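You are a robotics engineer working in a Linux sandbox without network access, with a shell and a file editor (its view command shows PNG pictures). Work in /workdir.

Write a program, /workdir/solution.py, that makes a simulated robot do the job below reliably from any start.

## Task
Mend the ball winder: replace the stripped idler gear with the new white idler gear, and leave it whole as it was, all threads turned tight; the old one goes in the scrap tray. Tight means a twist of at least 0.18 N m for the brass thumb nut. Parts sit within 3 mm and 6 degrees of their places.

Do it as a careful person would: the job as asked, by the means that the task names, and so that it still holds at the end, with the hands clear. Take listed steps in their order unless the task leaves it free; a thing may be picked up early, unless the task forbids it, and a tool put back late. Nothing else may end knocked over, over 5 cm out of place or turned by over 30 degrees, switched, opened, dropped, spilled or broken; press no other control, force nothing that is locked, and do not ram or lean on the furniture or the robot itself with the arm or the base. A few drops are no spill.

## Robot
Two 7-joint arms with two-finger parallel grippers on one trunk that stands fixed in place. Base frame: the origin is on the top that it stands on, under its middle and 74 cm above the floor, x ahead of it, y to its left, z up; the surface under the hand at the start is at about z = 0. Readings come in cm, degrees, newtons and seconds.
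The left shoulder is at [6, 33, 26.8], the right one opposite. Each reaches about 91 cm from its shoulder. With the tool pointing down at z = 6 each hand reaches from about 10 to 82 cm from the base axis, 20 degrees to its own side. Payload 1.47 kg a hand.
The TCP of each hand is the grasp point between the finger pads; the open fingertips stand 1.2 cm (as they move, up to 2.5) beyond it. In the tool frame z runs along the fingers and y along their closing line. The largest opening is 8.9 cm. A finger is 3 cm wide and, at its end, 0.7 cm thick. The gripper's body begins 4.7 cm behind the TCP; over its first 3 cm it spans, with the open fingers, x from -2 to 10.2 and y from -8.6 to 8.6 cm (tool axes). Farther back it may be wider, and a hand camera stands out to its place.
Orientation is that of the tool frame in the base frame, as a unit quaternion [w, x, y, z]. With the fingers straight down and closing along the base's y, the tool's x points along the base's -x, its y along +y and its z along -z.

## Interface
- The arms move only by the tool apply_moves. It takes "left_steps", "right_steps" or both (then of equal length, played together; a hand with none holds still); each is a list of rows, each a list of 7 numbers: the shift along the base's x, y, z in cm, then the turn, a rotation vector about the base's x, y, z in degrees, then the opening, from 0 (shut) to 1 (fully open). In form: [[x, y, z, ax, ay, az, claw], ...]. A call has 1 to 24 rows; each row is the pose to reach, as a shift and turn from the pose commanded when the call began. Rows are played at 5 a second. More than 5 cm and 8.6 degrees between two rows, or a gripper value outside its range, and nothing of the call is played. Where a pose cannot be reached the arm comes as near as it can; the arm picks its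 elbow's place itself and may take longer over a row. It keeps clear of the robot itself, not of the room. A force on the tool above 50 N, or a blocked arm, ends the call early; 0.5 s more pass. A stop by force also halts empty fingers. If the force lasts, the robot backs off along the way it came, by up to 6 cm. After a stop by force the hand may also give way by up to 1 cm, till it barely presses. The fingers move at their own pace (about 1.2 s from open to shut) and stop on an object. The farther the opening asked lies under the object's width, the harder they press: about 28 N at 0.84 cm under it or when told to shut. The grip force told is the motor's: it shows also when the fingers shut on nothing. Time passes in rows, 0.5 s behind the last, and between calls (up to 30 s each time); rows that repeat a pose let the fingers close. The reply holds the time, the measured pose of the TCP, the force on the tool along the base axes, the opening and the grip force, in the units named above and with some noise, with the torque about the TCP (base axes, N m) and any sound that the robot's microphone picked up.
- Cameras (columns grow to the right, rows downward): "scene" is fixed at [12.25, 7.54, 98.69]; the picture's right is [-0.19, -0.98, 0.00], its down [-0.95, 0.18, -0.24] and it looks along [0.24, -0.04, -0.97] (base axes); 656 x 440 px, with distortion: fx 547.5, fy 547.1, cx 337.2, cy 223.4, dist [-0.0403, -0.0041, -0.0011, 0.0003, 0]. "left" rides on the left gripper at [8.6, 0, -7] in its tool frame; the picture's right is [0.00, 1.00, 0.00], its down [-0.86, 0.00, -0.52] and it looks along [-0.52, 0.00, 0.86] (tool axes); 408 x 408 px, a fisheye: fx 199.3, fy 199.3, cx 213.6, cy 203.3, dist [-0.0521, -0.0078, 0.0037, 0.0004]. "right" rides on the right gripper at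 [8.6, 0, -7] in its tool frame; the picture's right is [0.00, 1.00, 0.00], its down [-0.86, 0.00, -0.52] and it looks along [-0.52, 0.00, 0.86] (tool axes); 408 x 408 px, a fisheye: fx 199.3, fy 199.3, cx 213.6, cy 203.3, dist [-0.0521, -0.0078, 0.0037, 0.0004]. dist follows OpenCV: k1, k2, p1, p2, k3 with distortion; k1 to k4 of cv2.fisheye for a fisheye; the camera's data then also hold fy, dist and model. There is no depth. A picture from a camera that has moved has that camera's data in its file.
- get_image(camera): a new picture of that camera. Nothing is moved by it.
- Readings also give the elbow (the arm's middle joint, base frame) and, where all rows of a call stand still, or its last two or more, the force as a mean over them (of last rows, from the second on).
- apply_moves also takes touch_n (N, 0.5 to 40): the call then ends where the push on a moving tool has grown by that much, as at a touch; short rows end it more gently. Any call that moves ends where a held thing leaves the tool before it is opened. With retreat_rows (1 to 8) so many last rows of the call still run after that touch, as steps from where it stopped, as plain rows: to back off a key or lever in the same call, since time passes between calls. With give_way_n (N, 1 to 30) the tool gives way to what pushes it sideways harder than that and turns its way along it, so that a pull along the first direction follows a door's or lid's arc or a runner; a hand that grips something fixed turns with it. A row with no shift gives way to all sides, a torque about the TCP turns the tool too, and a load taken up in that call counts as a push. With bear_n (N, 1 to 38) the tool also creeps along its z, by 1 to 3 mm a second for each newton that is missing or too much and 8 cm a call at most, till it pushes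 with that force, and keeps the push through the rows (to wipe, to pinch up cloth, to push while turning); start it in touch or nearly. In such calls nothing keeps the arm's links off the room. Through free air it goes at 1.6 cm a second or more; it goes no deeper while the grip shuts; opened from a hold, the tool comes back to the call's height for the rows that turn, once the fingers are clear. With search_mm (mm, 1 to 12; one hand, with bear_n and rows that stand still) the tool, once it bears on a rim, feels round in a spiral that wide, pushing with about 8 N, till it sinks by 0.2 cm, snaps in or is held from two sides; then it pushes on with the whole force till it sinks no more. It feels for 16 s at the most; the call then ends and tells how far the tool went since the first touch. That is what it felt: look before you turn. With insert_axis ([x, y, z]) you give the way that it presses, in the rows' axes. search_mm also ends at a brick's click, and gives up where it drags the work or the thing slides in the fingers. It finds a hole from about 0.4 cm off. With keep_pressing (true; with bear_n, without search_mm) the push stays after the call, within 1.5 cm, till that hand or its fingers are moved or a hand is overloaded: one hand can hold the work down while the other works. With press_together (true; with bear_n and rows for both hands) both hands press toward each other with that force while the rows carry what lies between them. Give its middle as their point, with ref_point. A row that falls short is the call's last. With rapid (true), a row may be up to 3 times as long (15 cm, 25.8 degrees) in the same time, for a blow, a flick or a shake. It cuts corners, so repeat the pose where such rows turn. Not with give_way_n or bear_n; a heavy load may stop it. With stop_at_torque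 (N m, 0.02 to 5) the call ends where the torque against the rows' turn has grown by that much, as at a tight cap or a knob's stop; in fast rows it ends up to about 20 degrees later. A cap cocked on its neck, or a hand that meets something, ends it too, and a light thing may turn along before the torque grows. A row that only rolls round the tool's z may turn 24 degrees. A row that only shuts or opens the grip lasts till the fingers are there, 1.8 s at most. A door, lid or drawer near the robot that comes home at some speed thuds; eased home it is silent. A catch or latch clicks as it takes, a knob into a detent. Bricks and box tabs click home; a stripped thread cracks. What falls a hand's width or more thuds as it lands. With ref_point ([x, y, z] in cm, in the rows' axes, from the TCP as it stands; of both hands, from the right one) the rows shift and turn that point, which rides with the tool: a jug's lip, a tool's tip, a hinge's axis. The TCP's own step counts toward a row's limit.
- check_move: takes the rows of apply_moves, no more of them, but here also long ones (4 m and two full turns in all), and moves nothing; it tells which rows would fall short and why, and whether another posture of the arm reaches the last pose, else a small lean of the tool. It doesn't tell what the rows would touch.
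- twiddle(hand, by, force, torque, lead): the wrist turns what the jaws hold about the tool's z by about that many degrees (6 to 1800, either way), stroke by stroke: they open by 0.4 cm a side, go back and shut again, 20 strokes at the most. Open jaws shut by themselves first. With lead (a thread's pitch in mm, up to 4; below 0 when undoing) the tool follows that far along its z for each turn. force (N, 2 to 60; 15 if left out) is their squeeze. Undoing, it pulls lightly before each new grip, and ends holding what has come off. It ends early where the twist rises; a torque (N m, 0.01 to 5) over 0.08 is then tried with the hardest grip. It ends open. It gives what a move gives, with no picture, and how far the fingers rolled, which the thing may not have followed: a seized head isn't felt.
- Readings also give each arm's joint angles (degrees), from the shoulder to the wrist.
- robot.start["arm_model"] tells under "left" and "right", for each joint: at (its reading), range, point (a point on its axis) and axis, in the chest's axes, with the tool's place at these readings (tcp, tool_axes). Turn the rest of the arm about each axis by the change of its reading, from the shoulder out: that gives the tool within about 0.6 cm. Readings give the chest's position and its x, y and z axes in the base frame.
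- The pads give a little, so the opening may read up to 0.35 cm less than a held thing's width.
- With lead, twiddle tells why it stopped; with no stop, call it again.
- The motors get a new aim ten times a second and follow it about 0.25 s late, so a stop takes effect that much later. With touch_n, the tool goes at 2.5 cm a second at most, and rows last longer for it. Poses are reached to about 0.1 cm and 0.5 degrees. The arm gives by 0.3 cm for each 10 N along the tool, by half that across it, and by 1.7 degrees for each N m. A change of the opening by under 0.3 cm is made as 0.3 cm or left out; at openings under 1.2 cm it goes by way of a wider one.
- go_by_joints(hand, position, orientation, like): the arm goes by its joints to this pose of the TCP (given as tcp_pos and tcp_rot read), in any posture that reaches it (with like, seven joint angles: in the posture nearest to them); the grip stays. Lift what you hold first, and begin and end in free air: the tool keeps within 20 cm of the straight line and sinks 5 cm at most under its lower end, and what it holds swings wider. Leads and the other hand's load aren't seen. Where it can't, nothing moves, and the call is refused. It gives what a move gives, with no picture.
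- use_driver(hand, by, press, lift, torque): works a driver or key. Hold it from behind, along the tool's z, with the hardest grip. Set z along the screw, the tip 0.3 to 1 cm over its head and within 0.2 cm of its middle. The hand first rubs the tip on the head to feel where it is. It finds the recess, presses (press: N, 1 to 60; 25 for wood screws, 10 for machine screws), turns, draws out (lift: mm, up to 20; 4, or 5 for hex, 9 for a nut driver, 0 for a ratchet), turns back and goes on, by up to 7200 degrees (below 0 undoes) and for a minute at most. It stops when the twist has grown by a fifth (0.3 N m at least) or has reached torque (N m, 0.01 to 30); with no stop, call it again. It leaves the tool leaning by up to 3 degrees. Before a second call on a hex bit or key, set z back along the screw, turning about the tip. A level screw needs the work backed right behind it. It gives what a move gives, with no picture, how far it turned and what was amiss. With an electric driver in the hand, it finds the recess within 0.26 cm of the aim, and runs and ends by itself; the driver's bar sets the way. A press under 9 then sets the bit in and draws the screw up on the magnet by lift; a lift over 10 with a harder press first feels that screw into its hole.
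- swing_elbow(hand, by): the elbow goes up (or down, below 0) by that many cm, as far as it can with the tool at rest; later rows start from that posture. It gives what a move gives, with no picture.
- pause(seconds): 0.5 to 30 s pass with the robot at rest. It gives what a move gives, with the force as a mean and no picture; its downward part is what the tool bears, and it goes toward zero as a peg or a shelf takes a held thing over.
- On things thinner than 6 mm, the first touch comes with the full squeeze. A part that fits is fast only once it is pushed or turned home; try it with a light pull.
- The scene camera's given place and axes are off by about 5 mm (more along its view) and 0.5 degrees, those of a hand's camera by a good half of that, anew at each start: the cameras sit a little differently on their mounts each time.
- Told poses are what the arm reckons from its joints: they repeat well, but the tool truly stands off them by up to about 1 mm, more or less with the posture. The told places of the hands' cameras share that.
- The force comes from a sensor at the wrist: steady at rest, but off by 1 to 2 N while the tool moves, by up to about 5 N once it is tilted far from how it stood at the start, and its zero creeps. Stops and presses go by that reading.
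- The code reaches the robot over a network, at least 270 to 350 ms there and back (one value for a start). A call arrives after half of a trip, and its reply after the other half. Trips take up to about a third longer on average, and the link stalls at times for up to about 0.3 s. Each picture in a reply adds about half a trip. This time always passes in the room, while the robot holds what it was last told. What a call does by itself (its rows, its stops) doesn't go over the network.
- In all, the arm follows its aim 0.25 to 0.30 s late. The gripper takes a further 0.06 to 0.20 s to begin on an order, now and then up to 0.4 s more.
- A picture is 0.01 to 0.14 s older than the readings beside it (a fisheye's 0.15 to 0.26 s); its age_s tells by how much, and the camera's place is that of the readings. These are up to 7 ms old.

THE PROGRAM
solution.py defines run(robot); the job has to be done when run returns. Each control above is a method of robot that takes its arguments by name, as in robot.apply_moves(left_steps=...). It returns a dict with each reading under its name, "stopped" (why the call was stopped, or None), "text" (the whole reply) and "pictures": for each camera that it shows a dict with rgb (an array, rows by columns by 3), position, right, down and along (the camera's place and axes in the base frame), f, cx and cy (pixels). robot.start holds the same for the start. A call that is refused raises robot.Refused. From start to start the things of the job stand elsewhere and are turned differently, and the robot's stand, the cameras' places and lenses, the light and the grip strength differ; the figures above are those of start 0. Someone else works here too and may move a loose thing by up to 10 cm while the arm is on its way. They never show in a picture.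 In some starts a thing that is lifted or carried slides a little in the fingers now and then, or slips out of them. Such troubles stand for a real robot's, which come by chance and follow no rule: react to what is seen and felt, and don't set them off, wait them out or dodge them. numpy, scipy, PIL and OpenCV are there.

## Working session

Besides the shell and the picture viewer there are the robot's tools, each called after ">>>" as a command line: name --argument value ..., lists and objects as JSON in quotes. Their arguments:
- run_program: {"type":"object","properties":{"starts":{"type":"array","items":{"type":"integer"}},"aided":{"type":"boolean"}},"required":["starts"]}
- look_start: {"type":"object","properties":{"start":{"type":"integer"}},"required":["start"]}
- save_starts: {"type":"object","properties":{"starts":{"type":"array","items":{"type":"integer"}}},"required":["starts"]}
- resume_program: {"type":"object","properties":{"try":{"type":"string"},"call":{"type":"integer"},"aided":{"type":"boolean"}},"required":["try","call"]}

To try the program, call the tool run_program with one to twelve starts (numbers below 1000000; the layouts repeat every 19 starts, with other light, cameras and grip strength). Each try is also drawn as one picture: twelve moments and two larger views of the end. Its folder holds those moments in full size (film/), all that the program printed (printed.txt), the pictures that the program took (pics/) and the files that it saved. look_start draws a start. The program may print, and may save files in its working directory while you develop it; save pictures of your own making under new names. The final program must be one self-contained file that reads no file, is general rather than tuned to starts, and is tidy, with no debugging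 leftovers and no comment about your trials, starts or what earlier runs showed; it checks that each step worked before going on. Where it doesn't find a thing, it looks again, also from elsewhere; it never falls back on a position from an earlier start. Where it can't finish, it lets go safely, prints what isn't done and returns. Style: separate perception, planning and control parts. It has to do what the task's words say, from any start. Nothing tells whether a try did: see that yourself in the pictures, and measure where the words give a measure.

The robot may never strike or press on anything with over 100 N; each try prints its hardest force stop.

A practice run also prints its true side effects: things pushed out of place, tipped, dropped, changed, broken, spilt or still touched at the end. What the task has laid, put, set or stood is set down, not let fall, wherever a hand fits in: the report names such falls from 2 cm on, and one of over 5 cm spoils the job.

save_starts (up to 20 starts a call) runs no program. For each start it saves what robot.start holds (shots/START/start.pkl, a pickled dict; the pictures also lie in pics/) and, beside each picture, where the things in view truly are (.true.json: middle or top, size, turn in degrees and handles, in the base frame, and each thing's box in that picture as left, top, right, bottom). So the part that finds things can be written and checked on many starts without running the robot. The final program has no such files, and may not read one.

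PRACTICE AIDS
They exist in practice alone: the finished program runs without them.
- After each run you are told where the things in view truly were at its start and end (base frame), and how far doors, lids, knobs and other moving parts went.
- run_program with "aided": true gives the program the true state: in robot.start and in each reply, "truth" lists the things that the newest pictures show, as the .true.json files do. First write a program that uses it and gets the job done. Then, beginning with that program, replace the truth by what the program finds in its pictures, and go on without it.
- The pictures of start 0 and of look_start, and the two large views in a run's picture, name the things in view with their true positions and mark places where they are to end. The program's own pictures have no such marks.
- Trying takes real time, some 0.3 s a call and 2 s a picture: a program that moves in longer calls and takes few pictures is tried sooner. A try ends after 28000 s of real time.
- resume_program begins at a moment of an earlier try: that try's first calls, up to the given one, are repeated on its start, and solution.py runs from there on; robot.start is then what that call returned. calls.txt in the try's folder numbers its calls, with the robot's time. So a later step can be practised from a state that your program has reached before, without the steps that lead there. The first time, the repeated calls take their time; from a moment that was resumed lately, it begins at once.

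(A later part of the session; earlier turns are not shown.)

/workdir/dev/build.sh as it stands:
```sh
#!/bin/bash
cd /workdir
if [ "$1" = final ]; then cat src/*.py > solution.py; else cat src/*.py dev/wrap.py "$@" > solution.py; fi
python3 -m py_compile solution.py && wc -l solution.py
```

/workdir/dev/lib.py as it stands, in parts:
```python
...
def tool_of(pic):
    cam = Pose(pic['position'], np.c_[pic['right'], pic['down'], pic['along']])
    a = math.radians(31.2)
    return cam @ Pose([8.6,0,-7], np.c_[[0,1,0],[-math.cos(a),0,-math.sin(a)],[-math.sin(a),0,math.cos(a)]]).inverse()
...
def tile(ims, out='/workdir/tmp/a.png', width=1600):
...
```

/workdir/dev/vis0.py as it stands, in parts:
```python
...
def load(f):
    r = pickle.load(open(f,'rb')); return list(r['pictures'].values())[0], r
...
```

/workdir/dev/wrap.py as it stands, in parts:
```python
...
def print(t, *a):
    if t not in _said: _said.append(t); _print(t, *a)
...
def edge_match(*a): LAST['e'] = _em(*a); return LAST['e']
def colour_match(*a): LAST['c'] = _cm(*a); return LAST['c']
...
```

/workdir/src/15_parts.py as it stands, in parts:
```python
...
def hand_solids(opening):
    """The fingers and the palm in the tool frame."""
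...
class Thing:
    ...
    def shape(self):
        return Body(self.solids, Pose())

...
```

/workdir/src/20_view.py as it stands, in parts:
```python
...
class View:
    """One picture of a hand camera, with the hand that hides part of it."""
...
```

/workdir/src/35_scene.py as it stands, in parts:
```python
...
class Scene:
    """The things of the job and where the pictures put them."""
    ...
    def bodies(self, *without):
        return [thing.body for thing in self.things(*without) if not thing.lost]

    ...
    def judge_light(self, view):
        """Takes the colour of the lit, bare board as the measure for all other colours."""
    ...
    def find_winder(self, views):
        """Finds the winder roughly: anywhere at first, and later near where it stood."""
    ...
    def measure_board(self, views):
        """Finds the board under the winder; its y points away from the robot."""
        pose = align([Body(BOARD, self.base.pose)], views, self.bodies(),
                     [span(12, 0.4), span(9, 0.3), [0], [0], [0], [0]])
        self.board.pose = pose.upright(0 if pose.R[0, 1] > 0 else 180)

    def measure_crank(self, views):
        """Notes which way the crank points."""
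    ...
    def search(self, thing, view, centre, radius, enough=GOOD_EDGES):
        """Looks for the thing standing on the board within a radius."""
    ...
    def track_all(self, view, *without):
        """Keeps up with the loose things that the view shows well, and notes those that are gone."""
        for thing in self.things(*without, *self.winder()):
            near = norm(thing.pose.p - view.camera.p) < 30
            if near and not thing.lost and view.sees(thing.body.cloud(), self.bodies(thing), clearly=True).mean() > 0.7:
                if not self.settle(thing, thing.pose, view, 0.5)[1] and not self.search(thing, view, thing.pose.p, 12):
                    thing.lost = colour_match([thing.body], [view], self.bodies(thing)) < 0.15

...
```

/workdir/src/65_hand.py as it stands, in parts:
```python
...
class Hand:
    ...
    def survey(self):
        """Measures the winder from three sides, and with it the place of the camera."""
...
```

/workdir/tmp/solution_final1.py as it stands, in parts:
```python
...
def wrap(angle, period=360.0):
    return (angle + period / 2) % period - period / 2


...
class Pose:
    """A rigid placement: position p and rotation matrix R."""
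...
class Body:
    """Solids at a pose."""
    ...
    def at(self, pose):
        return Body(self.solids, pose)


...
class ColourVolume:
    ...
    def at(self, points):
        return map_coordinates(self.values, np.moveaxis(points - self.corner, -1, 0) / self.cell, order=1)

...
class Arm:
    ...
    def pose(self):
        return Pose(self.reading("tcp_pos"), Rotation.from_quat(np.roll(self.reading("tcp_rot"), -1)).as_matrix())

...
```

View /workdir/runs/040_start88/film.png

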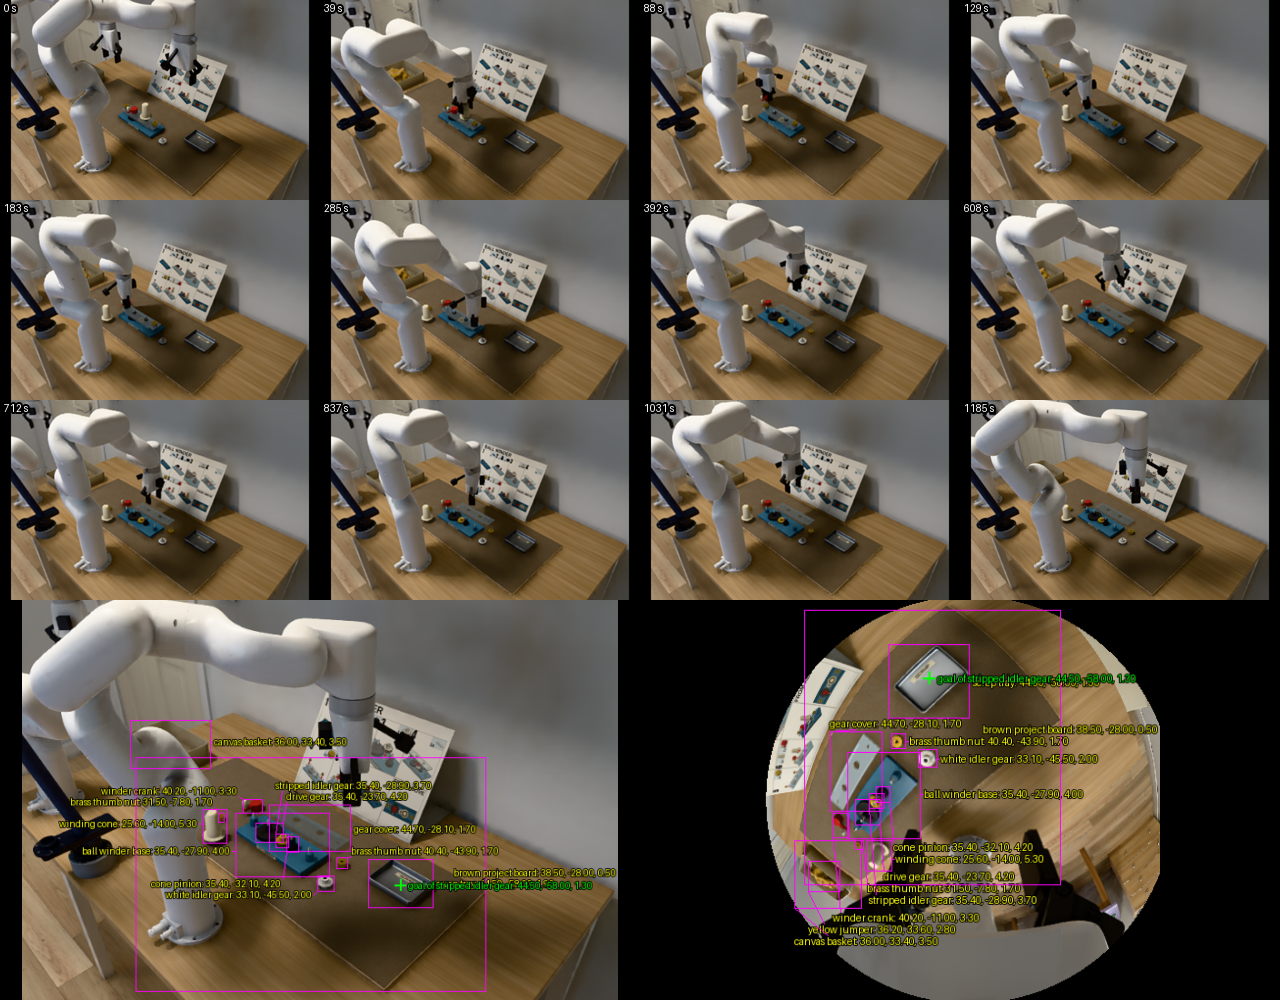

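View /workdir/runs/040_start98/film.png

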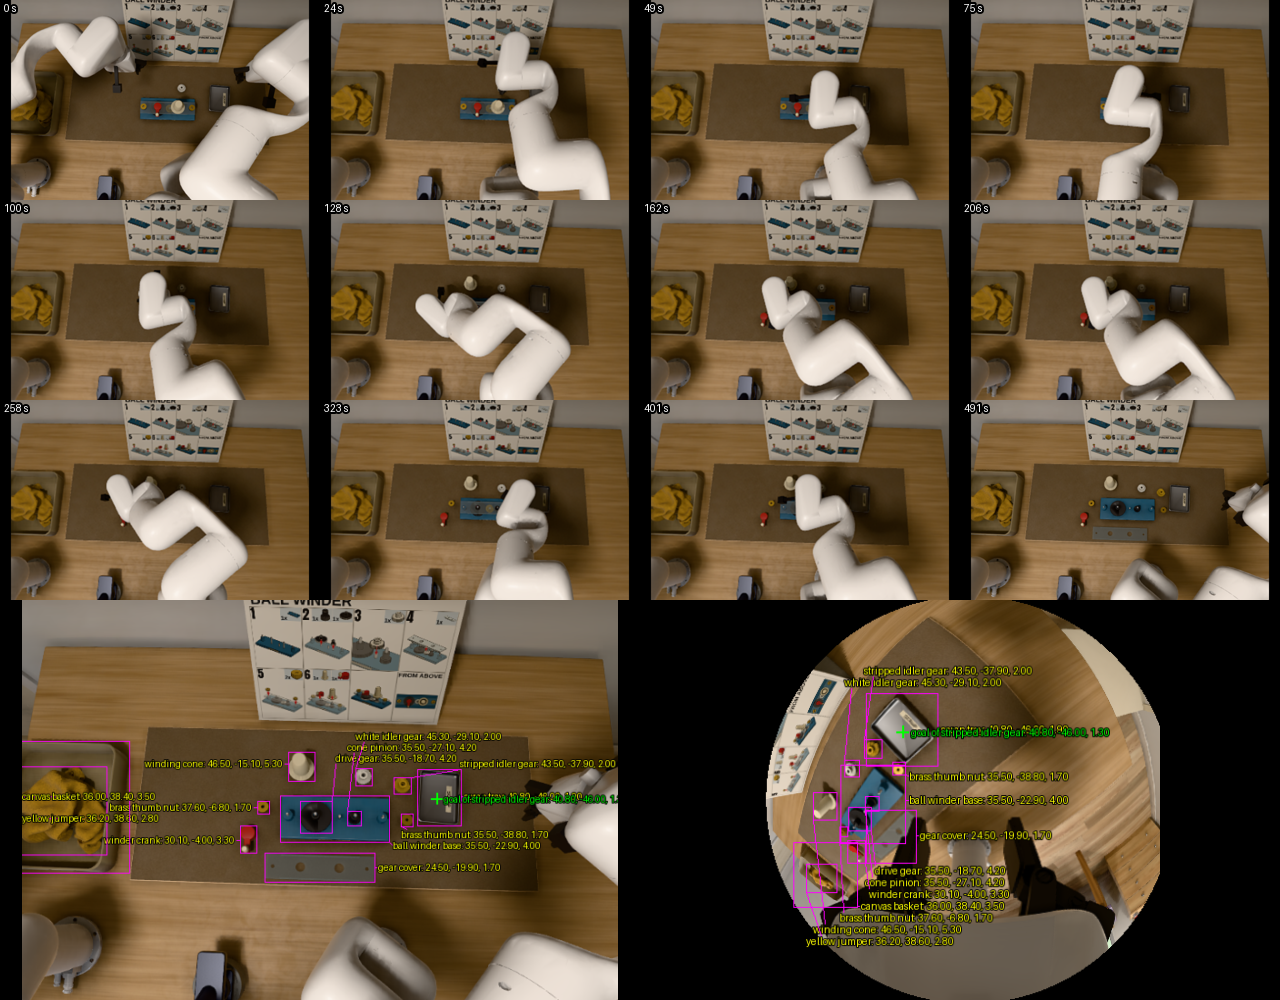

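```bash
cd /workdir; ls runs/040_start88 runs/040_start88/pics | head -150 | tr '\n' ' '; echo; sed -n 190,300p runs/040_start88/calls.txt | cut -c1-200
```

```text
runs/040_start88: calls.txt film film.png pics printed.txt solution.py  runs/040_start88/pics: 000_left.json 000_left.png 000_right.json 000_right.png 000_scene.json 000_scene.png 006_right.json 006_right.png 008_right.json 008_right.png 011_right.json 011_right.png 013_right.json 013_right.png 016_right.json 016_right.png 019_right.json 019_right.png 022_right.json 022_right.png 032_right.json 032_right.png 041_right.json 041_right.png 046_right.json 046_right.png 050_right.json 050_right.png 058_right.json 058_right.png 067_right.json 067_right.png 071_right.json 071_right.png 075_right.json 075_right.png 142_right.json 142_right.png 150_right.json 150_right.png 153_right.json 153_right.png 157_right.json 157_right.png 219_right.json 219_right.png 226_right.json 226_right.png 229_right.json 229_right.png 233_right.json 233_right.png 245_right.json 245_right.png 247_right.json 247_right.png 249_right.json 249_right.png 251_right.json 251_right.png 253_right.json 253_right.png 256_right.json 256_right.png 267_right.json 267_right.png 269_right.json 269_right.png 271_right.json 271_right.png 274_right.json 274_right.png 276_right.json 276_right.png 278_right.json 278_right.png 282_right.json 282_right.png 287_right.json 287_right.png 292_right.json 292_right.png 298_right.json 298_right.png 304_right.json 304_right.png 306_right.json 306_right.png 308_right.json 308_right.png 310_right.json 310_right.png 313_right.json 313_right.png 315_right.json 315_right.png 317_right.json 317_right.png 322_right.json 322_right.png 328_right.json 328_right.png 333_right.json 333_right.png 339_right.json 339_right.png 341_right.json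 341_right.png 344_right.json 344_right.png 346_right.json 346_right.png 348_right.json 348_right.png 350_right.json 350_right.png 352_right.json 352_right.png 357_right.json 357_right.png 363_right.json 363_right.png 368_right.json 368_right.png 374_right.json 374_right.png 377_right.json 377_right.png 379_right.json 379_right.png 381_right.json 381_right.png 383_right.json 383_right.png 385_right.json 385_right.png 387_right.json 387_right.png 393_right.json 393_right.png 398_right.json 
190 367.0 s apply_moves
191 367.5 s get_image
192 369.1 s apply_moves
193 372.4 s apply_moves
194 372.7 s get_image
195 374.2 s apply_moves
196 376.1 s apply_moves
197 381.0 s apply_moves
198 383.4 s apply_moves
199 384.9 s apply_moves
200 386.7 s apply_moves
201 388.4 s apply_moves
202 390.1 s apply_moves
203 392.2 s apply_moves
204 394.1 s apply_moves
205 394.4 s get_image
206 398.6 s apply_moves
207 399.0 s get_image
208 403.3 s apply_moves
209 403.6 s get_image
210 406.6 s apply_moves
211 406.9 s get_image
212 411.0 s apply_moves
213 411.4 s get_image
214 415.4 s apply_moves
215 415.7 s get_image
216 428.0 s apply_moves
217 432.2 s apply_moves
218 433.4 s apply_moves
219 437.4 s apply_moves
220 439.5 s apply_moves
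221 441.4 s apply_moves
222 443.2 s apply_moves
223 445.1 s apply_moves
224 449.0 s apply_moves
225 449.3 s get_image
226 453.6 s apply_moves
227 453.9 s get_image
228 458.0 s apply_moves
229 458.4 s get_image
230 461.5 s apply_moves
231 461.8 s get_image
232 466.1 s apply_moves
233 466.4 s get_image
234 470.6 s apply_moves
235 471.0 s get_image
236 484.1 s apply_moves
237 486.2 s apply_moves
238 486.5 s get_image
239 487.9 s apply_moves
240 492.6 s apply_moves
241 494.3 s apply_moves
242 495.6 s apply_moves
243 496.1 s get_image
244 497.4 s apply_moves
245 502.1 s apply_moves
246 503.8 s apply_moves
247 505.1 s apply_moves
248 505.5 s get_image
249 506.9 s apply_moves
250 511.6 s apply_moves
251 513.0 s apply_moves
252 514.3 s apply_moves
253 514.6 s get_image
254 516.0 s apply_moves
255 520.7 s apply_moves
256 522.1 s apply_moves
257 524.5 s apply_moves
258 526.3 s apply_moves
259 526.6 s get_image
260 530.7 s apply_moves
261 531.1 s get_image
262 535.1 s apply_moves
263 535.5 s get_image
264 538.5 s apply_moves
265 538.8 s get_image
266 543.1 s apply_moves
267 543.5 s get_image
268 547.8 s apply_moves
269 548.1 s get_image
270 558.2 s apply_moves
271 558.5 s get_image
272 560.0 s apply_moves
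273 564.7 s apply_moves
274 566.3 s apply_moves
275 567.7 s apply_moves
276 568.0 s get_image
277 569.6 s apply_moves
278 574.2 s apply_moves
279 575.9 s apply_moves
280 577.2 s apply_moves
281 577.6 s get_image
282 579.0 s apply_moves
283 583.7 s apply_moves
284 585.4 s apply_moves
285 586.7 s apply_moves
286 587.0 s get_image
287 588.5 s apply_moves
288 593.1 s apply_moves
289 594.8 s apply_moves
290 597.0 s apply_moves
291 599.0 s apply_moves
292 599.4 s get_image
293 603.5 s apply_moves
294 603.9 s get_image
295 608.0 s apply_moves
296 608.3 s get_image
297 611.3 s apply_moves
298 611.7 s get_image
299 615.8 s apply_moves
300 616.2 s get_image
```

```bash
cd /workdir; dev/build.sh
```

```text
2340 solution.py
```

>>> run_program --starts '[88,98]'

```text
start 88: the program ran to its end; ended at 911 s after 459 calls; force stops 0; side effects: none; picture: runs/041_start88/film.png
truly, at the start (base frame, cm): drive gear middle [35.5, -23.8, 4.2], turned -90.0 degrees; cone pinion middle [35.5, -32.2, 4.2], turned -90.0 degrees; white idler gear middle [33.1, -45.5, 2.0], turned 71.0 degrees; gear cover middle [35.5, -28.0, 4.6], turned -90.0 degrees; brass thumb nut middle [35.5, -17.8, 6.2], turned -90.0 degrees; brass thumb nut middle [35.5, -38.2, 6.2], turned -90.0 degrees; winder crank middle [34.1, -23.8, 8.1], turned -90.0 degrees; winding cone middle [35.5, -32.2, 10.1], turned -90.0 degrees; stripped idler gear middle [35.5, -29.0, 3.7], turned -90.0 degrees; scrap tray top [44.5, -58.0, 1.3], turned -90.0 degrees; scrap tray middle [44.5, -58.0, 1.9], turned -90.0 degrees; ball winder base middle [35.5, -28.0, 4.0], turned -90.0 degrees; brown project board middle [38.5, -28.0, 0.5], turned -90.0 degrees; winder leaflet middle [68.1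, -28.9, 13.3], turned -89.0 degrees
truly, at the end (base frame, cm): drive gear middle [35.3, -23.7, 4.2], turned -90.0 degrees; cone pinion middle [35.3, -32.1, 4.2], turned -90.0 degrees; white idler gear middle [35.2, -28.9, 3.7], turned 71.0 degrees; gear cover middle [35.2, -27.9, 4.6], turned -91.0 degrees; brass thumb nut middle [35.3, -17.7, 6.2], turned 96.0 degrees; brass thumb nut middle [35.2, -38.1, 6.2], turned 57.0 degrees; winder crank middle [33.9, -23.6, 8.1], turned -93.0 degrees; winding cone middle [35.2, -32.1, 10.1], turned -91.0 degrees; stripped idler gear middle [44.5, -58.2, 2.4], turned -89.0 degrees; scrap tray top [44.5, -58.0, 1.3], turned -90.0 degrees; scrap tray middle [44.5, -58.0, 1.9], turned -90.0 degrees; yellow jumper middle [36.2, 33.6, 2.8], its own corners (two of the hem, then the upper outer ends) [[45.9, 32.3, 1.0], [27.7, 24.6, 0.8], [31.6, 32.0, 0.8], [35.7, 39.0, 0.9]], the middle of its top edge [37.7, 26.8, 0.6], 20% lying open; canvas basket middle [36.0, 33.4, 3.5], turned -90.0 degrees; ball winder base middle [35.3, -27.9, 4.0], turned -90.0 degrees; brown project board middle [38.5, -28.0, 0.5], turned -90.0 degrees
The winder is mended.
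time 911.0 calls 459

start 98: the program ran to its end; ended at 918 s after 458 calls; force stops 0; side effects: none; picture: runs/041_start98/film.png
truly, at the start (base frame, cm): drive gear middle [35.5, -18.8, 4.2], turned -90.0 degrees; cone pinion middle [35.5, -27.2, 4.2], turned -90.0 degrees; white idler gear middle [45.3, -29.1, 2.0], turned 121.0 degrees; gear cover middle [35.5, -23.0, 4.6], turned -90.0 degrees; brass thumb nut middle [35.5, -12.8, 6.2], turned -90.0 degrees; brass thumb nut middle [35.5, -33.2, 6.2], turned -90.0 degrees; winder crank middle [34.1, -18.8, 8.1], turned -90.0 degrees; winding cone middle [35.5, -27.2, 10.1], turned -90.0 degrees; stripped idler gear middle [35.5, -24.0, 3.7], turned -90.0 degrees; scrap tray top [40.8, -46.0, 1.3], turned 176.0 degrees; ball winder base middle [35.5, -23.0, 4.0], turned -90.0 degrees; brown project board middle [38.5, -23.0, 0.5], turned -90.0 degrees; scrap tray middle [40.8, -46.0, 1.9], turned 176.0 degrees; winder leaflet middle [68.4, -25.4, 13.3], turned -90.0 degrees
truly, at the end (base frame, cm): drive gear middle [35.4, -18.7, 4.2], turned -90.0 degrees; cone pinion middle [35.4, -27.1, 4.2], turned -90.0 degrees; white idler gear middle [35.4, -23.9, 3.7], turned 121.0 degrees; gear cover middle [35.4, -22.8, 4.6], turned -91.0 degrees; brass thumb nut middle [35.5, -12.7, 6.2], turned 89.0 degrees; brass thumb nut middle [35.4, -33.1, 6.2], turned 68.0 degrees; winder crank middle [34.0, -18.7, 8.1], turned -90.0 degrees; winding cone middle [35.4, -27.1, 10.1], turned -89.0 degrees; stripped idler gear middle [40.8, -46.0, 2.4], turned -89.0 degrees; scrap tray top [40.8, -46.0, 1.3], turned 176.0 degrees; scrap tray middle [40.8, -46.0, 1.9], turned 176.0 degrees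; yellow jumper middle [36.2, 38.6, 2.8], its own corners (two of the hem, then the upper outer ends) [[45.9, 37.3, 1.0], [27.7, 29.6, 0.8], [31.6, 37.0, 0.8], [35.7, 44.0, 0.9]], the middle of its top edge [37.7, 31.8, 0.6], 20% lying open; canvas basket middle [36.0, 38.4, 3.5], turned -90.0 degrees; ball winder base middle [35.4, -22.9, 4.0], turned -90.0 degrees
The winder is mended.
time 918.1 calls 458
```

```bash
cd /workdir; cat dev/lib.py dev/t5.py dev/mkresume.py; cat runs/040_start98/pics/006_right.json; echo; ls runs/040_start98/pics | grep png | tr '\n' ' '; grep -n get_image runs/040_start98/calls.txt | awk '{print $1,$2}' | tr '\n' ' '; tail -25 runs/040_start98/calls.txt; head -5 runs/040_start98/calls.txt
```

```text
import pickle, glob, json, sys, time, os
from PIL import Image
for _f in sorted(glob.glob('/workdir/src/*.py')): exec(compile(open(_f).read(), _f, 'exec'))
np.set_printoptions(suppress=True, precision=2, linewidth=200)
def tool_of(pic):
    cam = Pose(pic['position'], np.c_[pic['right'], pic['down'], pic['along']])
    a = math.radians(31.2)
    return cam @ Pose([8.6,0,-7], np.c_[[0,1,0],[-math.cos(a),0,-math.sin(a)],[-math.sin(a),0,math.cos(a)]]).inverse()
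def loadview(f, mount=None):
    r = pickle.load(open(f,'rb')); side, pic = list(r['pictures'].items())[0]
    o = r['read'][side+'_opening'] if 'read' in r else 8.87
    v = View(pic, Body(hand_solids(o), tool_of(pic)), mount or Pose()); v.rgb = pic['rgb']; v.truth = r.get('truth'); v.opening = o
    return v
SOL = lambda: {'ball winder base': (BASE, 0, 180), 'scrap tray': (TRAY, 0, 0), 'brass thumb nut': (NUT, 0, 0), 'gear cover': (COVER, 0, 180), 'winder crank': (CRANK, 1.4, 90),
       'winding cone': (CONE, 0, 0), 'white idler gear': (gear_solids('white'), 0, 0), 'stripped idler gear': (gear_solids('brass'), 0, 0)}
def true_bodies(truth):
    out = {}
    for t in truth:
        if t['name'] in SOL() and 'centre' in t:
            s, off, dy = SOL()[t['name']]; R = about_z(t['yaw']+dy)
            name = t['name'] + ('2' if t['name'] in out else '')
            out[name] = Body(s, Pose(at_height(t['centre'], t['foot_top_z'][0]) + R[:,0]*off, R))
    return out
def overlay(v, bodies, others=(), scale=4, crop=True, spacing=0.15, pad=12):
    im = cv2.resize(v.rgb, None, fx=scale, fy=scale, interpolation=cv2.INTER_CUBIC)
    im = (255*(im/255.)**0.75).astype(np.uint8)
    P,T = v.outline(list(bodies), list(others), spacing); U = v.project(P)
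    for u in U: cv2.circle(im, tuple(int(round(x)) for x in (u+.5)*scale-.5), 1 if scale>2 else 0, (0,255,0), -1)
    if crop and len(U):
        a = np.maximum((U.min(0)-pad)*scale,0).astype(int); b = ((U.max(0)+pad)*scale).astype(int); im = im[a[1]:b[1], a[0]:b[0]]
    return im
def tile(ims, out='/workdir/tmp/a.png', width=1600):
    x=y=h=0; pos=[]
    for i in ims:
        if x+i.shape[1]>width and x: x=0; y+=h; h=0
        pos.append((x,y)); x+=i.shape[1]+3; h=max(h,i.shape[0]+3)
    W=Image.new('RGB',(max(p[0]+i.shape[1] for p,i in zip(pos,ims)),y+h))
    for p,i in zip(pos,ims): W.paste(Image.fromarray(i),p)
    W.save(out)
exec(open('/workdir/dev/lib.py').read())
import re, dataclasses
src = open('/workdir/dev/drops.py').read()
def scene_from(f):
    r = pickle.load(open(f,'rb')); sc = Scene()
    for t in (sc.board, sc.base, sc.tray, *sc.parts):
        if t.name in r['belief']:
            p,R,s = r['belief'][t.name]; t.pose = Pose(p,R)
            if s is not None: t.seated = s
            t.lost = t.name in r['lost']
    if sc.crank.seated: sc.crank.seat = sc.base.pose.inverse() @ sc.crank.pose
    v = loadview(f, Pose(*r['mount'])); sc.judge_light(v)
    return sc, v, r
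OPQ = (dataclasses.replace(COVER[0], opaque=True),)
if __name__ == '__main__':
  for run in sorted(glob.glob('/workdir/runs/022_*')):
    step=''; pic=None
    for l in open(run+'/log.txt'):
        if l.startswith('=='): step=l[3:].strip()
        if m:=re.match(r'#(\d+) picture',l): pic=int(m[1])
        if 'follow_winder' in l and 'cover' in step:
            sc,v,r = scene_from(f'{run}/p{pic:04d}.pkl')
            without = [sc.cover] if (sc.cover.seated and 'fitting' in step) else []
            bodies = [t.body for t in sc.winder() if t not in without]; others = sc.bodies(*(t for t in sc.winder() if t not in without))
            pose = align(bodies, [v], others, [span(.3,.05)]*2+[[0]]*3+[span(1.2,.3)]); pose = fit_edges(moved_together(bodies,pose),[v],others,[.3,.3,0,0,0,1])
            B = moved_together(bodies,pose); Bn=[b for b in B if b.solids is not COVER]
            O2 = others+[Body(OPQ, sc.cover.pose)]
            e1 = edge_match(B,[v],others); e2 = edge_match(Bn,[v],O2)
            bad = [edge_match(moved_together(Bn, pose.shifted(np.array(d))),[v],O2)[0] for d in ([.25,0,0],[0,.25,0],[0,.6,0],[.6,0,0])]
            bad1 = [edge_match(moved_together(B, pose.shifted(np.array(d))),[v],others)[0] for d in ([.25,0,0],[0,.25,0],[0,.6,0],[.6,0,0])]
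            print(run[-2:], step[:3], pic, r['held'], '%.2f/%d %.2f/%d'%(*e1,*e2), np.array(bad1), np.array(bad))
            if pic>300 and run.endswith('37'): break
# writes tmp/e_resume.py: restores the program's belief from a saved picture, then runs the given code
import pickle,sys,numpy as np
r=pickle.load(open(sys.argv[1],'rb')); side=list(r['pictures'])[0]
B={k:(p.tolist(),R.tolist(),s) for k,(p,R,s) in r['belief'].items()}
open('/workdir/tmp/e_resume.py','w').write(f'''
def resume_init(self, robot):
    self.robot, self.scene = robot, Scene(); sc = self.scene
    self.hands = [Fitter(Arm(robot, side), sc) for side in ("right", "left")]
    B = {B!r}
    for t in (sc.board, sc.base, sc.tray, *sc.parts):
        p, R, s = B[t.name]; t.pose = Pose(p, R); t.lost = t.name in {r['lost']!r}
        if s is not None: t.seated = s
    if sc.crank.seated: sc.crank.seat = sc.base.pose.inverse() @ sc.crank.pose
    self.main = h = next(h for h in self.hands if h.arm.side == {side!r}); h.mount, h.oriented = Pose(*{[m.tolist() for m in r['mount']]!r}), True
    for h in self.hands: h.arm.posture = {{'left': [35.9, -26.7, -16.4, 126.4, -7.4, 79.3, 0], 'right': [48.0, -18.4, -10.9, 116.5, -3.5, 81.6, 0]}}[h.arm.side]
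Repair.__init__ = resume_init
def resume_run(self):
    sc = self.scene; hand = self.main
    {sys.argv[2]}
Repair.run = resume_run
''')
{"position": [34.9, -31.92, 25.54], "right": [-1.0, 0.0021, 0.0001], "down": [0.0018, 0.8578, 0.514], "along": [0.001, 0.514, -0.8578], "f": 199.3, "cx": 213.6, "cy": 203.3, "fy": 199.3, "dist": [-0.0521, -0.0078, 0.0037, 0.0004], "model": "fisheye", "age_s": 0.242}
000_left.png 000_right.png 000_scene.png 006_right.png 008_right.png 011_right.png 014_right.png 017_right.png 019_right.png 023_right.png 032_right.png 044_right.png 046_right.png 049_right.png 054_right.png 063_right.png 068_right.png 072_right.png 080_right.png 089_right.png 093_right.png 096_right.png 161_right.png 169_right.png 172_right.png 176_right.png 237_right.png 244_right.png 248_right.png 251_right.png 259_right.png 267_right.png 270_right.png 273_right.png 281_right.png 283_right.png 287_right.png 294_right.png 4:4 11.6 6:6 15.4 8:8 19.3 10:10 24.7 12:12 29.7 14:14 34.2 17:17 39.0 24:24 53.7 33:33 67.1 35:35 71.1 37:37 75.0 41:41 84.5 48:48 95.0 52:52 101.7 55:55 106.6 62:62 119.9 69:69 130.5 72:72 136.0 75:75 140.8 130:130 254.0 137:137 265.2 140:140 270.0 143:143 274.5 198:198 386.5 205:205 397.3 208:208 401.6 211:211 406.9 219:219 422.4 226:226 433.0 229:229 437.4 232:232 444.1 239:239 457.9 241:241 463.8 244:244 471.7 251:251 482.3 229 437.4 s get_image
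230 440.1 s apply_moves
231 443.8 s apply_moves
232 444.1 s get_image
233 445.7 s apply_moves
234 447.6 s apply_moves
235 452.5 s apply_moves
236 454.5 s apply_moves
237 456.1 s apply_moves
238 457.5 s apply_moves
239 457.9 s get_image
240 463.4 s apply_moves
241 463.8 s get_image
242 469.9 s apply_moves
243 471.4 s apply_moves
244 471.7 s get_image
245 473.1 s apply_moves
246 475.0 s apply_moves
247 476.9 s apply_moves
248 478.6 s apply_moves
249 480.3 s apply_moves
250 481.9 s apply_moves
251 482.3 s get_image
252 486.2 s apply_moves
253 490.5 s apply_moves
1 5.4 s apply_moves
2 7.9 s apply_moves
3 11.2 s apply_moves
4 11.6 s get_image
5 15.1 s apply_moves
```

```bash
cd /workdir; cat >> dev/lib.py <<'E'
def loadpng(f, mount=None, opening=8.87):
    pic = json.load(open(f[:-4]+'.json')); pic['rgb'] = np.array(Image.open(f).convert('RGB'))
    v = View(pic, Body(hand_solids(opening), tool_of(pic)), mount or Pose()); v.rgb = pic['rgb']; v.name = os.path.basename(f)
    return v
def sheet(run, nums, out='/workdir/tmp/a.png', width=1650):
    ims=[]
    for f in sorted(glob.glob(f'/workdir/runs/{run}/pics/*.png')):
        n=int(os.path.basename(f)[:3])
        if n in nums and 'scene' not in f:
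            v=loadpng(f); t=v.hand.pose; im=(255*(v.rgb/255.)**0.75).astype(np.uint8).copy()
            cv2.putText(im,f'{n} {t.p[0]:.1f},{t.p[1]:.1f},{t.p[2]:.1f} f{wrap(t.facing):.0f}',(4,14),0,0.5,(0,255,0),1); ims.append(im)
    tile(ims,out,width)
E
python3 - <<'E'
exec(open('/workdir/dev/lib.py').read())
sheet('040_start98',[14,17,19,23,32,44,46,49,54,63,68,72])
sheet('040_start98',[244,248,251,259,267,270,273,281,283,287,294],'/workdir/tmp/b.png')
E
```

```text
(no output)
```

View /workdir/tmp/a.png

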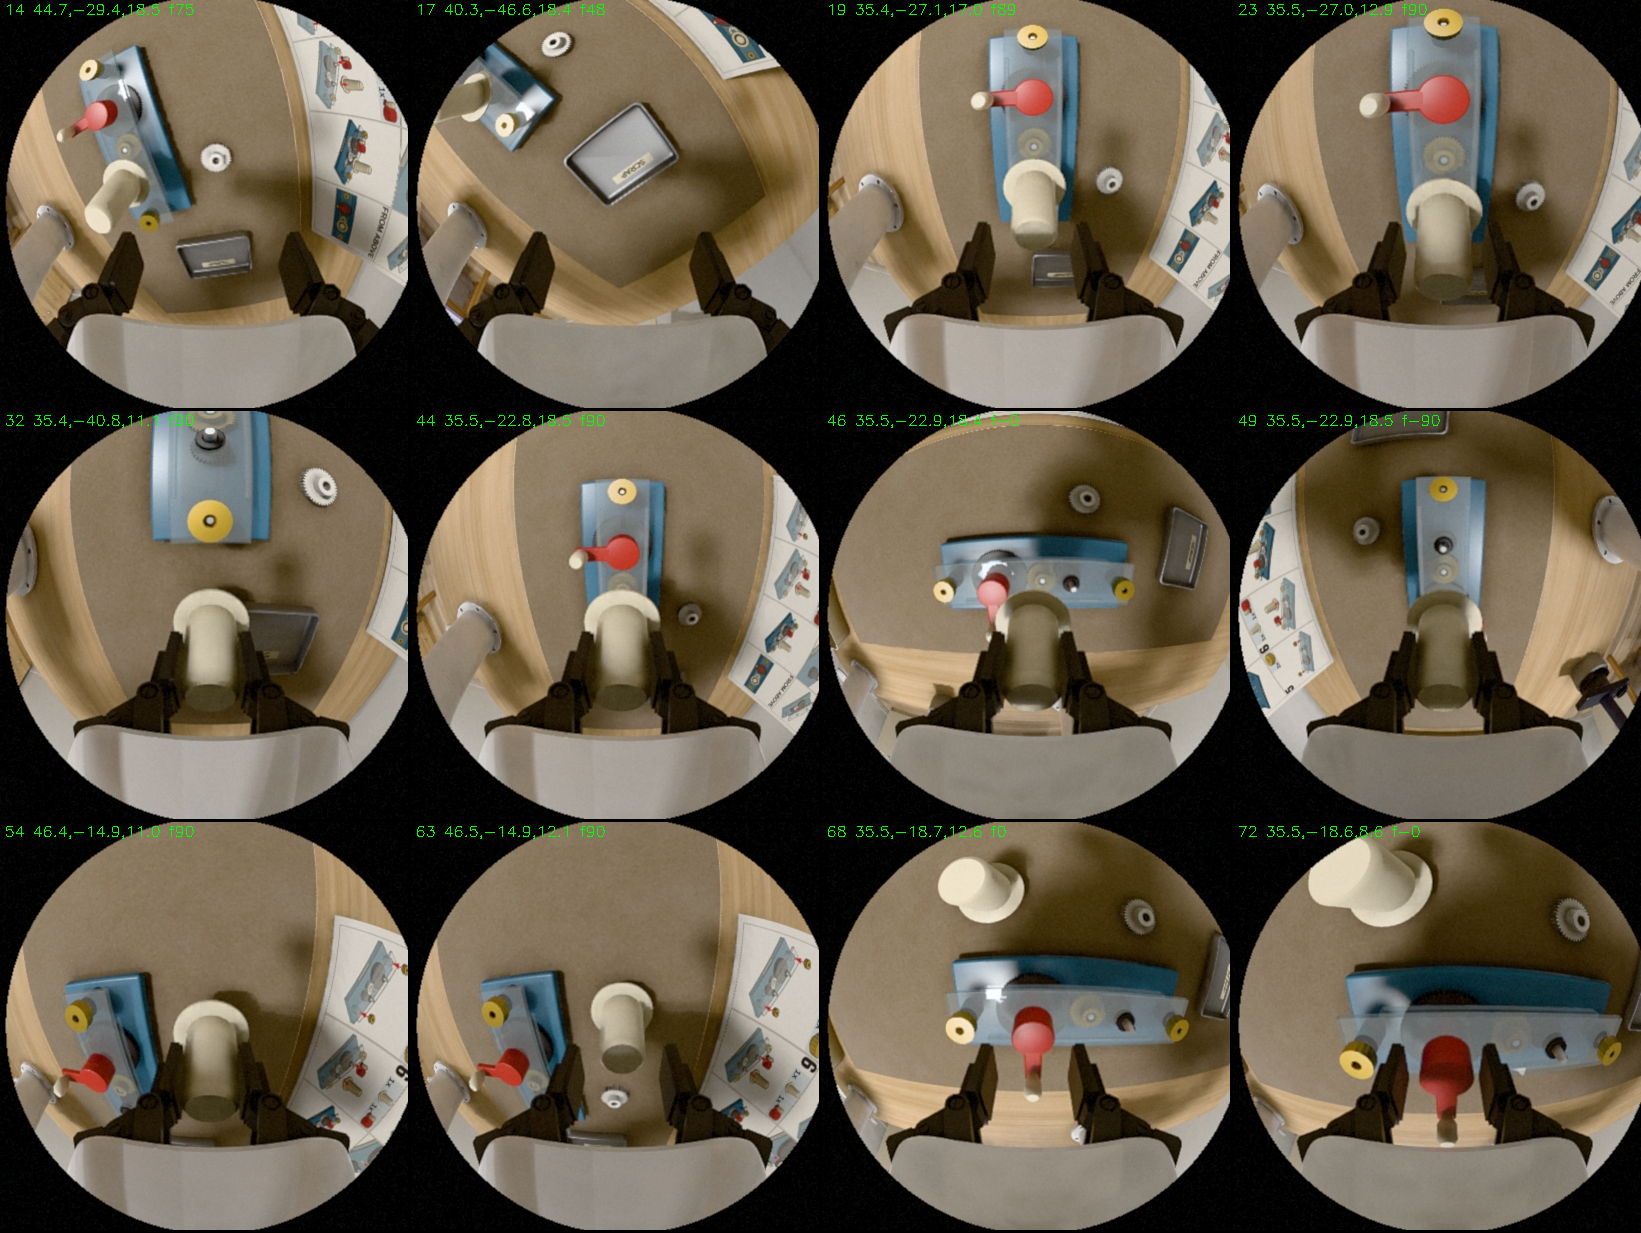

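View /workdir/tmp/b.png

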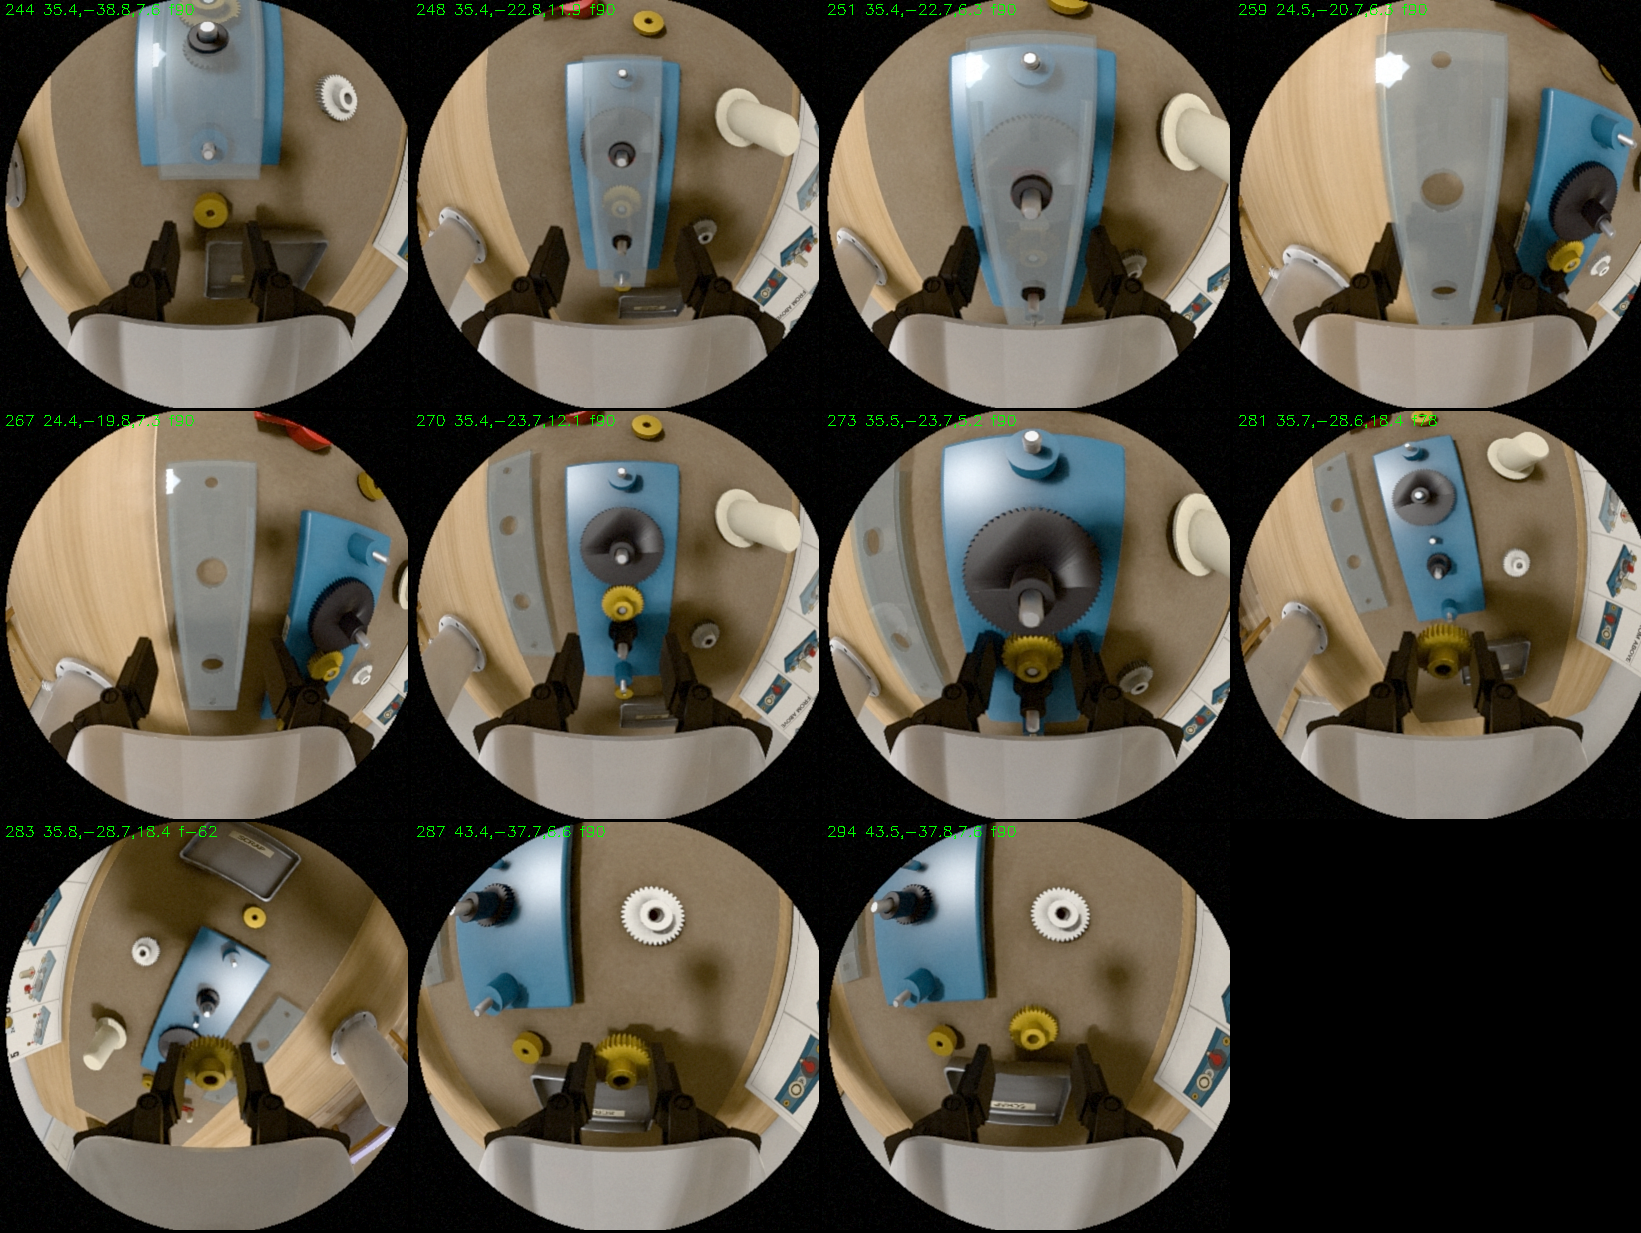

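```bash
cd /workdir; python3 - <<'E'
exec(open('/workdir/dev/lib.py').read())
sheet('040_start88',[233,245,247,249,251,253,256,267,269,271,274,276,278,282,287,292])
# replay of the tray search in start 98
R='/workdir/runs/040_start98/pics/'
sc=Scene(); wide=[loadpng(R+f'000_{s}.png') for s in ('right','left')]
print(sc.find_winder(wide)); V=[loadpng(R+f'{n:03d}_right.png') for n in (6,8,11)]
print(sc.survey(V), sc.base.pose.p); sc.measure_board(wide); [sc.judge_light(v) for v in V+wide]; sc.measure_crank(V); m=V[0].mount
_s=Scene.settle
def settle(self,thing,pose,view,*a):
    r=_s(self,thing,pose,view,*a); b=thing.shape.at(r[0]); o=self.bodies(thing)
    print('   ',thing.name,r[0].p,'%.0f'%r[0].yaw,'e=%.2f/%d'%edge_match([b],[view],o),'c=%.2f'%colour_match([b],[view],o),'s=%.2f'%r[1]); return r
Scene.settle=settle
def L(n,o=8.87):
    v=loadpng(R+f'{n:03d}_right.png',m,o); sc.judge_light(v); print('pic',n); return v
for t,n in ((sc.new_gear,14),(sc.tray,17)):
    any(sc.search(t,v,sc.base.pose.p,50,enough=0.5) for v in wide); print(t.pose.p); print(sc.search(t,L(n),t.pose.p,22),t.pose.p)
sc.track_all(L(19,5.05),sc.cone); print(sc.tray.pose.p)
E
```

```text
True
True [ 35.48 -22.93   0.9 ]
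    white gear [ 44.74 -29.64   0.9 ] 0 e=0.76/139 c=0.98 s=0.76
    white gear [ 35.86 -49.1    0.9 ] 0 e=0.54/135 c=0.88 s=0.54
    white gear [ 44.75 -49.72   0.9 ] 0 e=0.46/137 c=0.90 s=0.46
    white gear [ 36.31 -42.82   0.9 ] 0 e=0.45/137 c=0.94 s=0.45
    white gear [ 45.18 -43.91   0.9 ] 0 e=0.52/138 c=0.94 s=0.52
[ 44.74 -29.64   0.9 ]
pic 14
    white gear [ 45.28 -29.05   0.9 ] 0 e=0.83/137 c=0.98 s=0.83
    white gear [ 46.03 -43.43   0.9 ] 0 e=0.35/132 c=0.63 s=0.00
    white gear [ 45.   -49.45   0.9 ] 0 e=0.46/132 c=0.82 s=0.00
    white gear [ 36.13 -43.23   0.9 ] 0 e=0.36/132 c=0.73 s=0.00
    white gear [ 37.58 -49.9    0.9 ] 0 e=0.54/130 c=0.90 s=0.54
True [ 45.28 -29.05   0.9 ]
    scrap tray [ 40.27 -46.7    0.9 ] -4 e=0.70/168 c=0.88 s=0.70
    scrap tray [ 40.62 -46.07   0.9 ] -63 e=0.38/168 c=0.75 s=0.00
    scrap tray [ 39.54 -46.05   0.9 ] 40 e=0.38/168 c=0.74 s=0.00
    scrap tray [ 44.21 -46.95   0.9 ] -4 e=0.38/168 c=0.67 s=0.00
    scrap tray [ 36.23 -46.43   0.9 ] -4 e=0.29/168 c=0.57 s=0.00
[ 40.27 -46.7    0.9 ]
pic 17
    scrap tray [ 40.8  -45.95   0.9 ] -4 e=0.75/168 c=0.96 s=0.75
    scrap tray [ 41.31 -46.14   0.9 ] 59 e=0.29/168 c=0.76 s=0.00
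    scrap tray [ 41.15 -46.16   0.9 ] -70 e=0.34/168 c=0.76 s=0.00
    scrap tray [ 35.74 -28.83   0.9 ] -91 e=0.90/114 c=0.64 s=0.90
    scrap tray [ 36.84 -45.69   0.9 ] -4 e=0.38/168 c=0.52 s=0.00
True [ 35.74 -28.83   0.9 ]
pic 19
    white gear [ 45.3  -29.08   0.9 ] 0 e=0.84/137 c=0.98 s=0.84
[ 35.74 -28.83   0.9 ]
```

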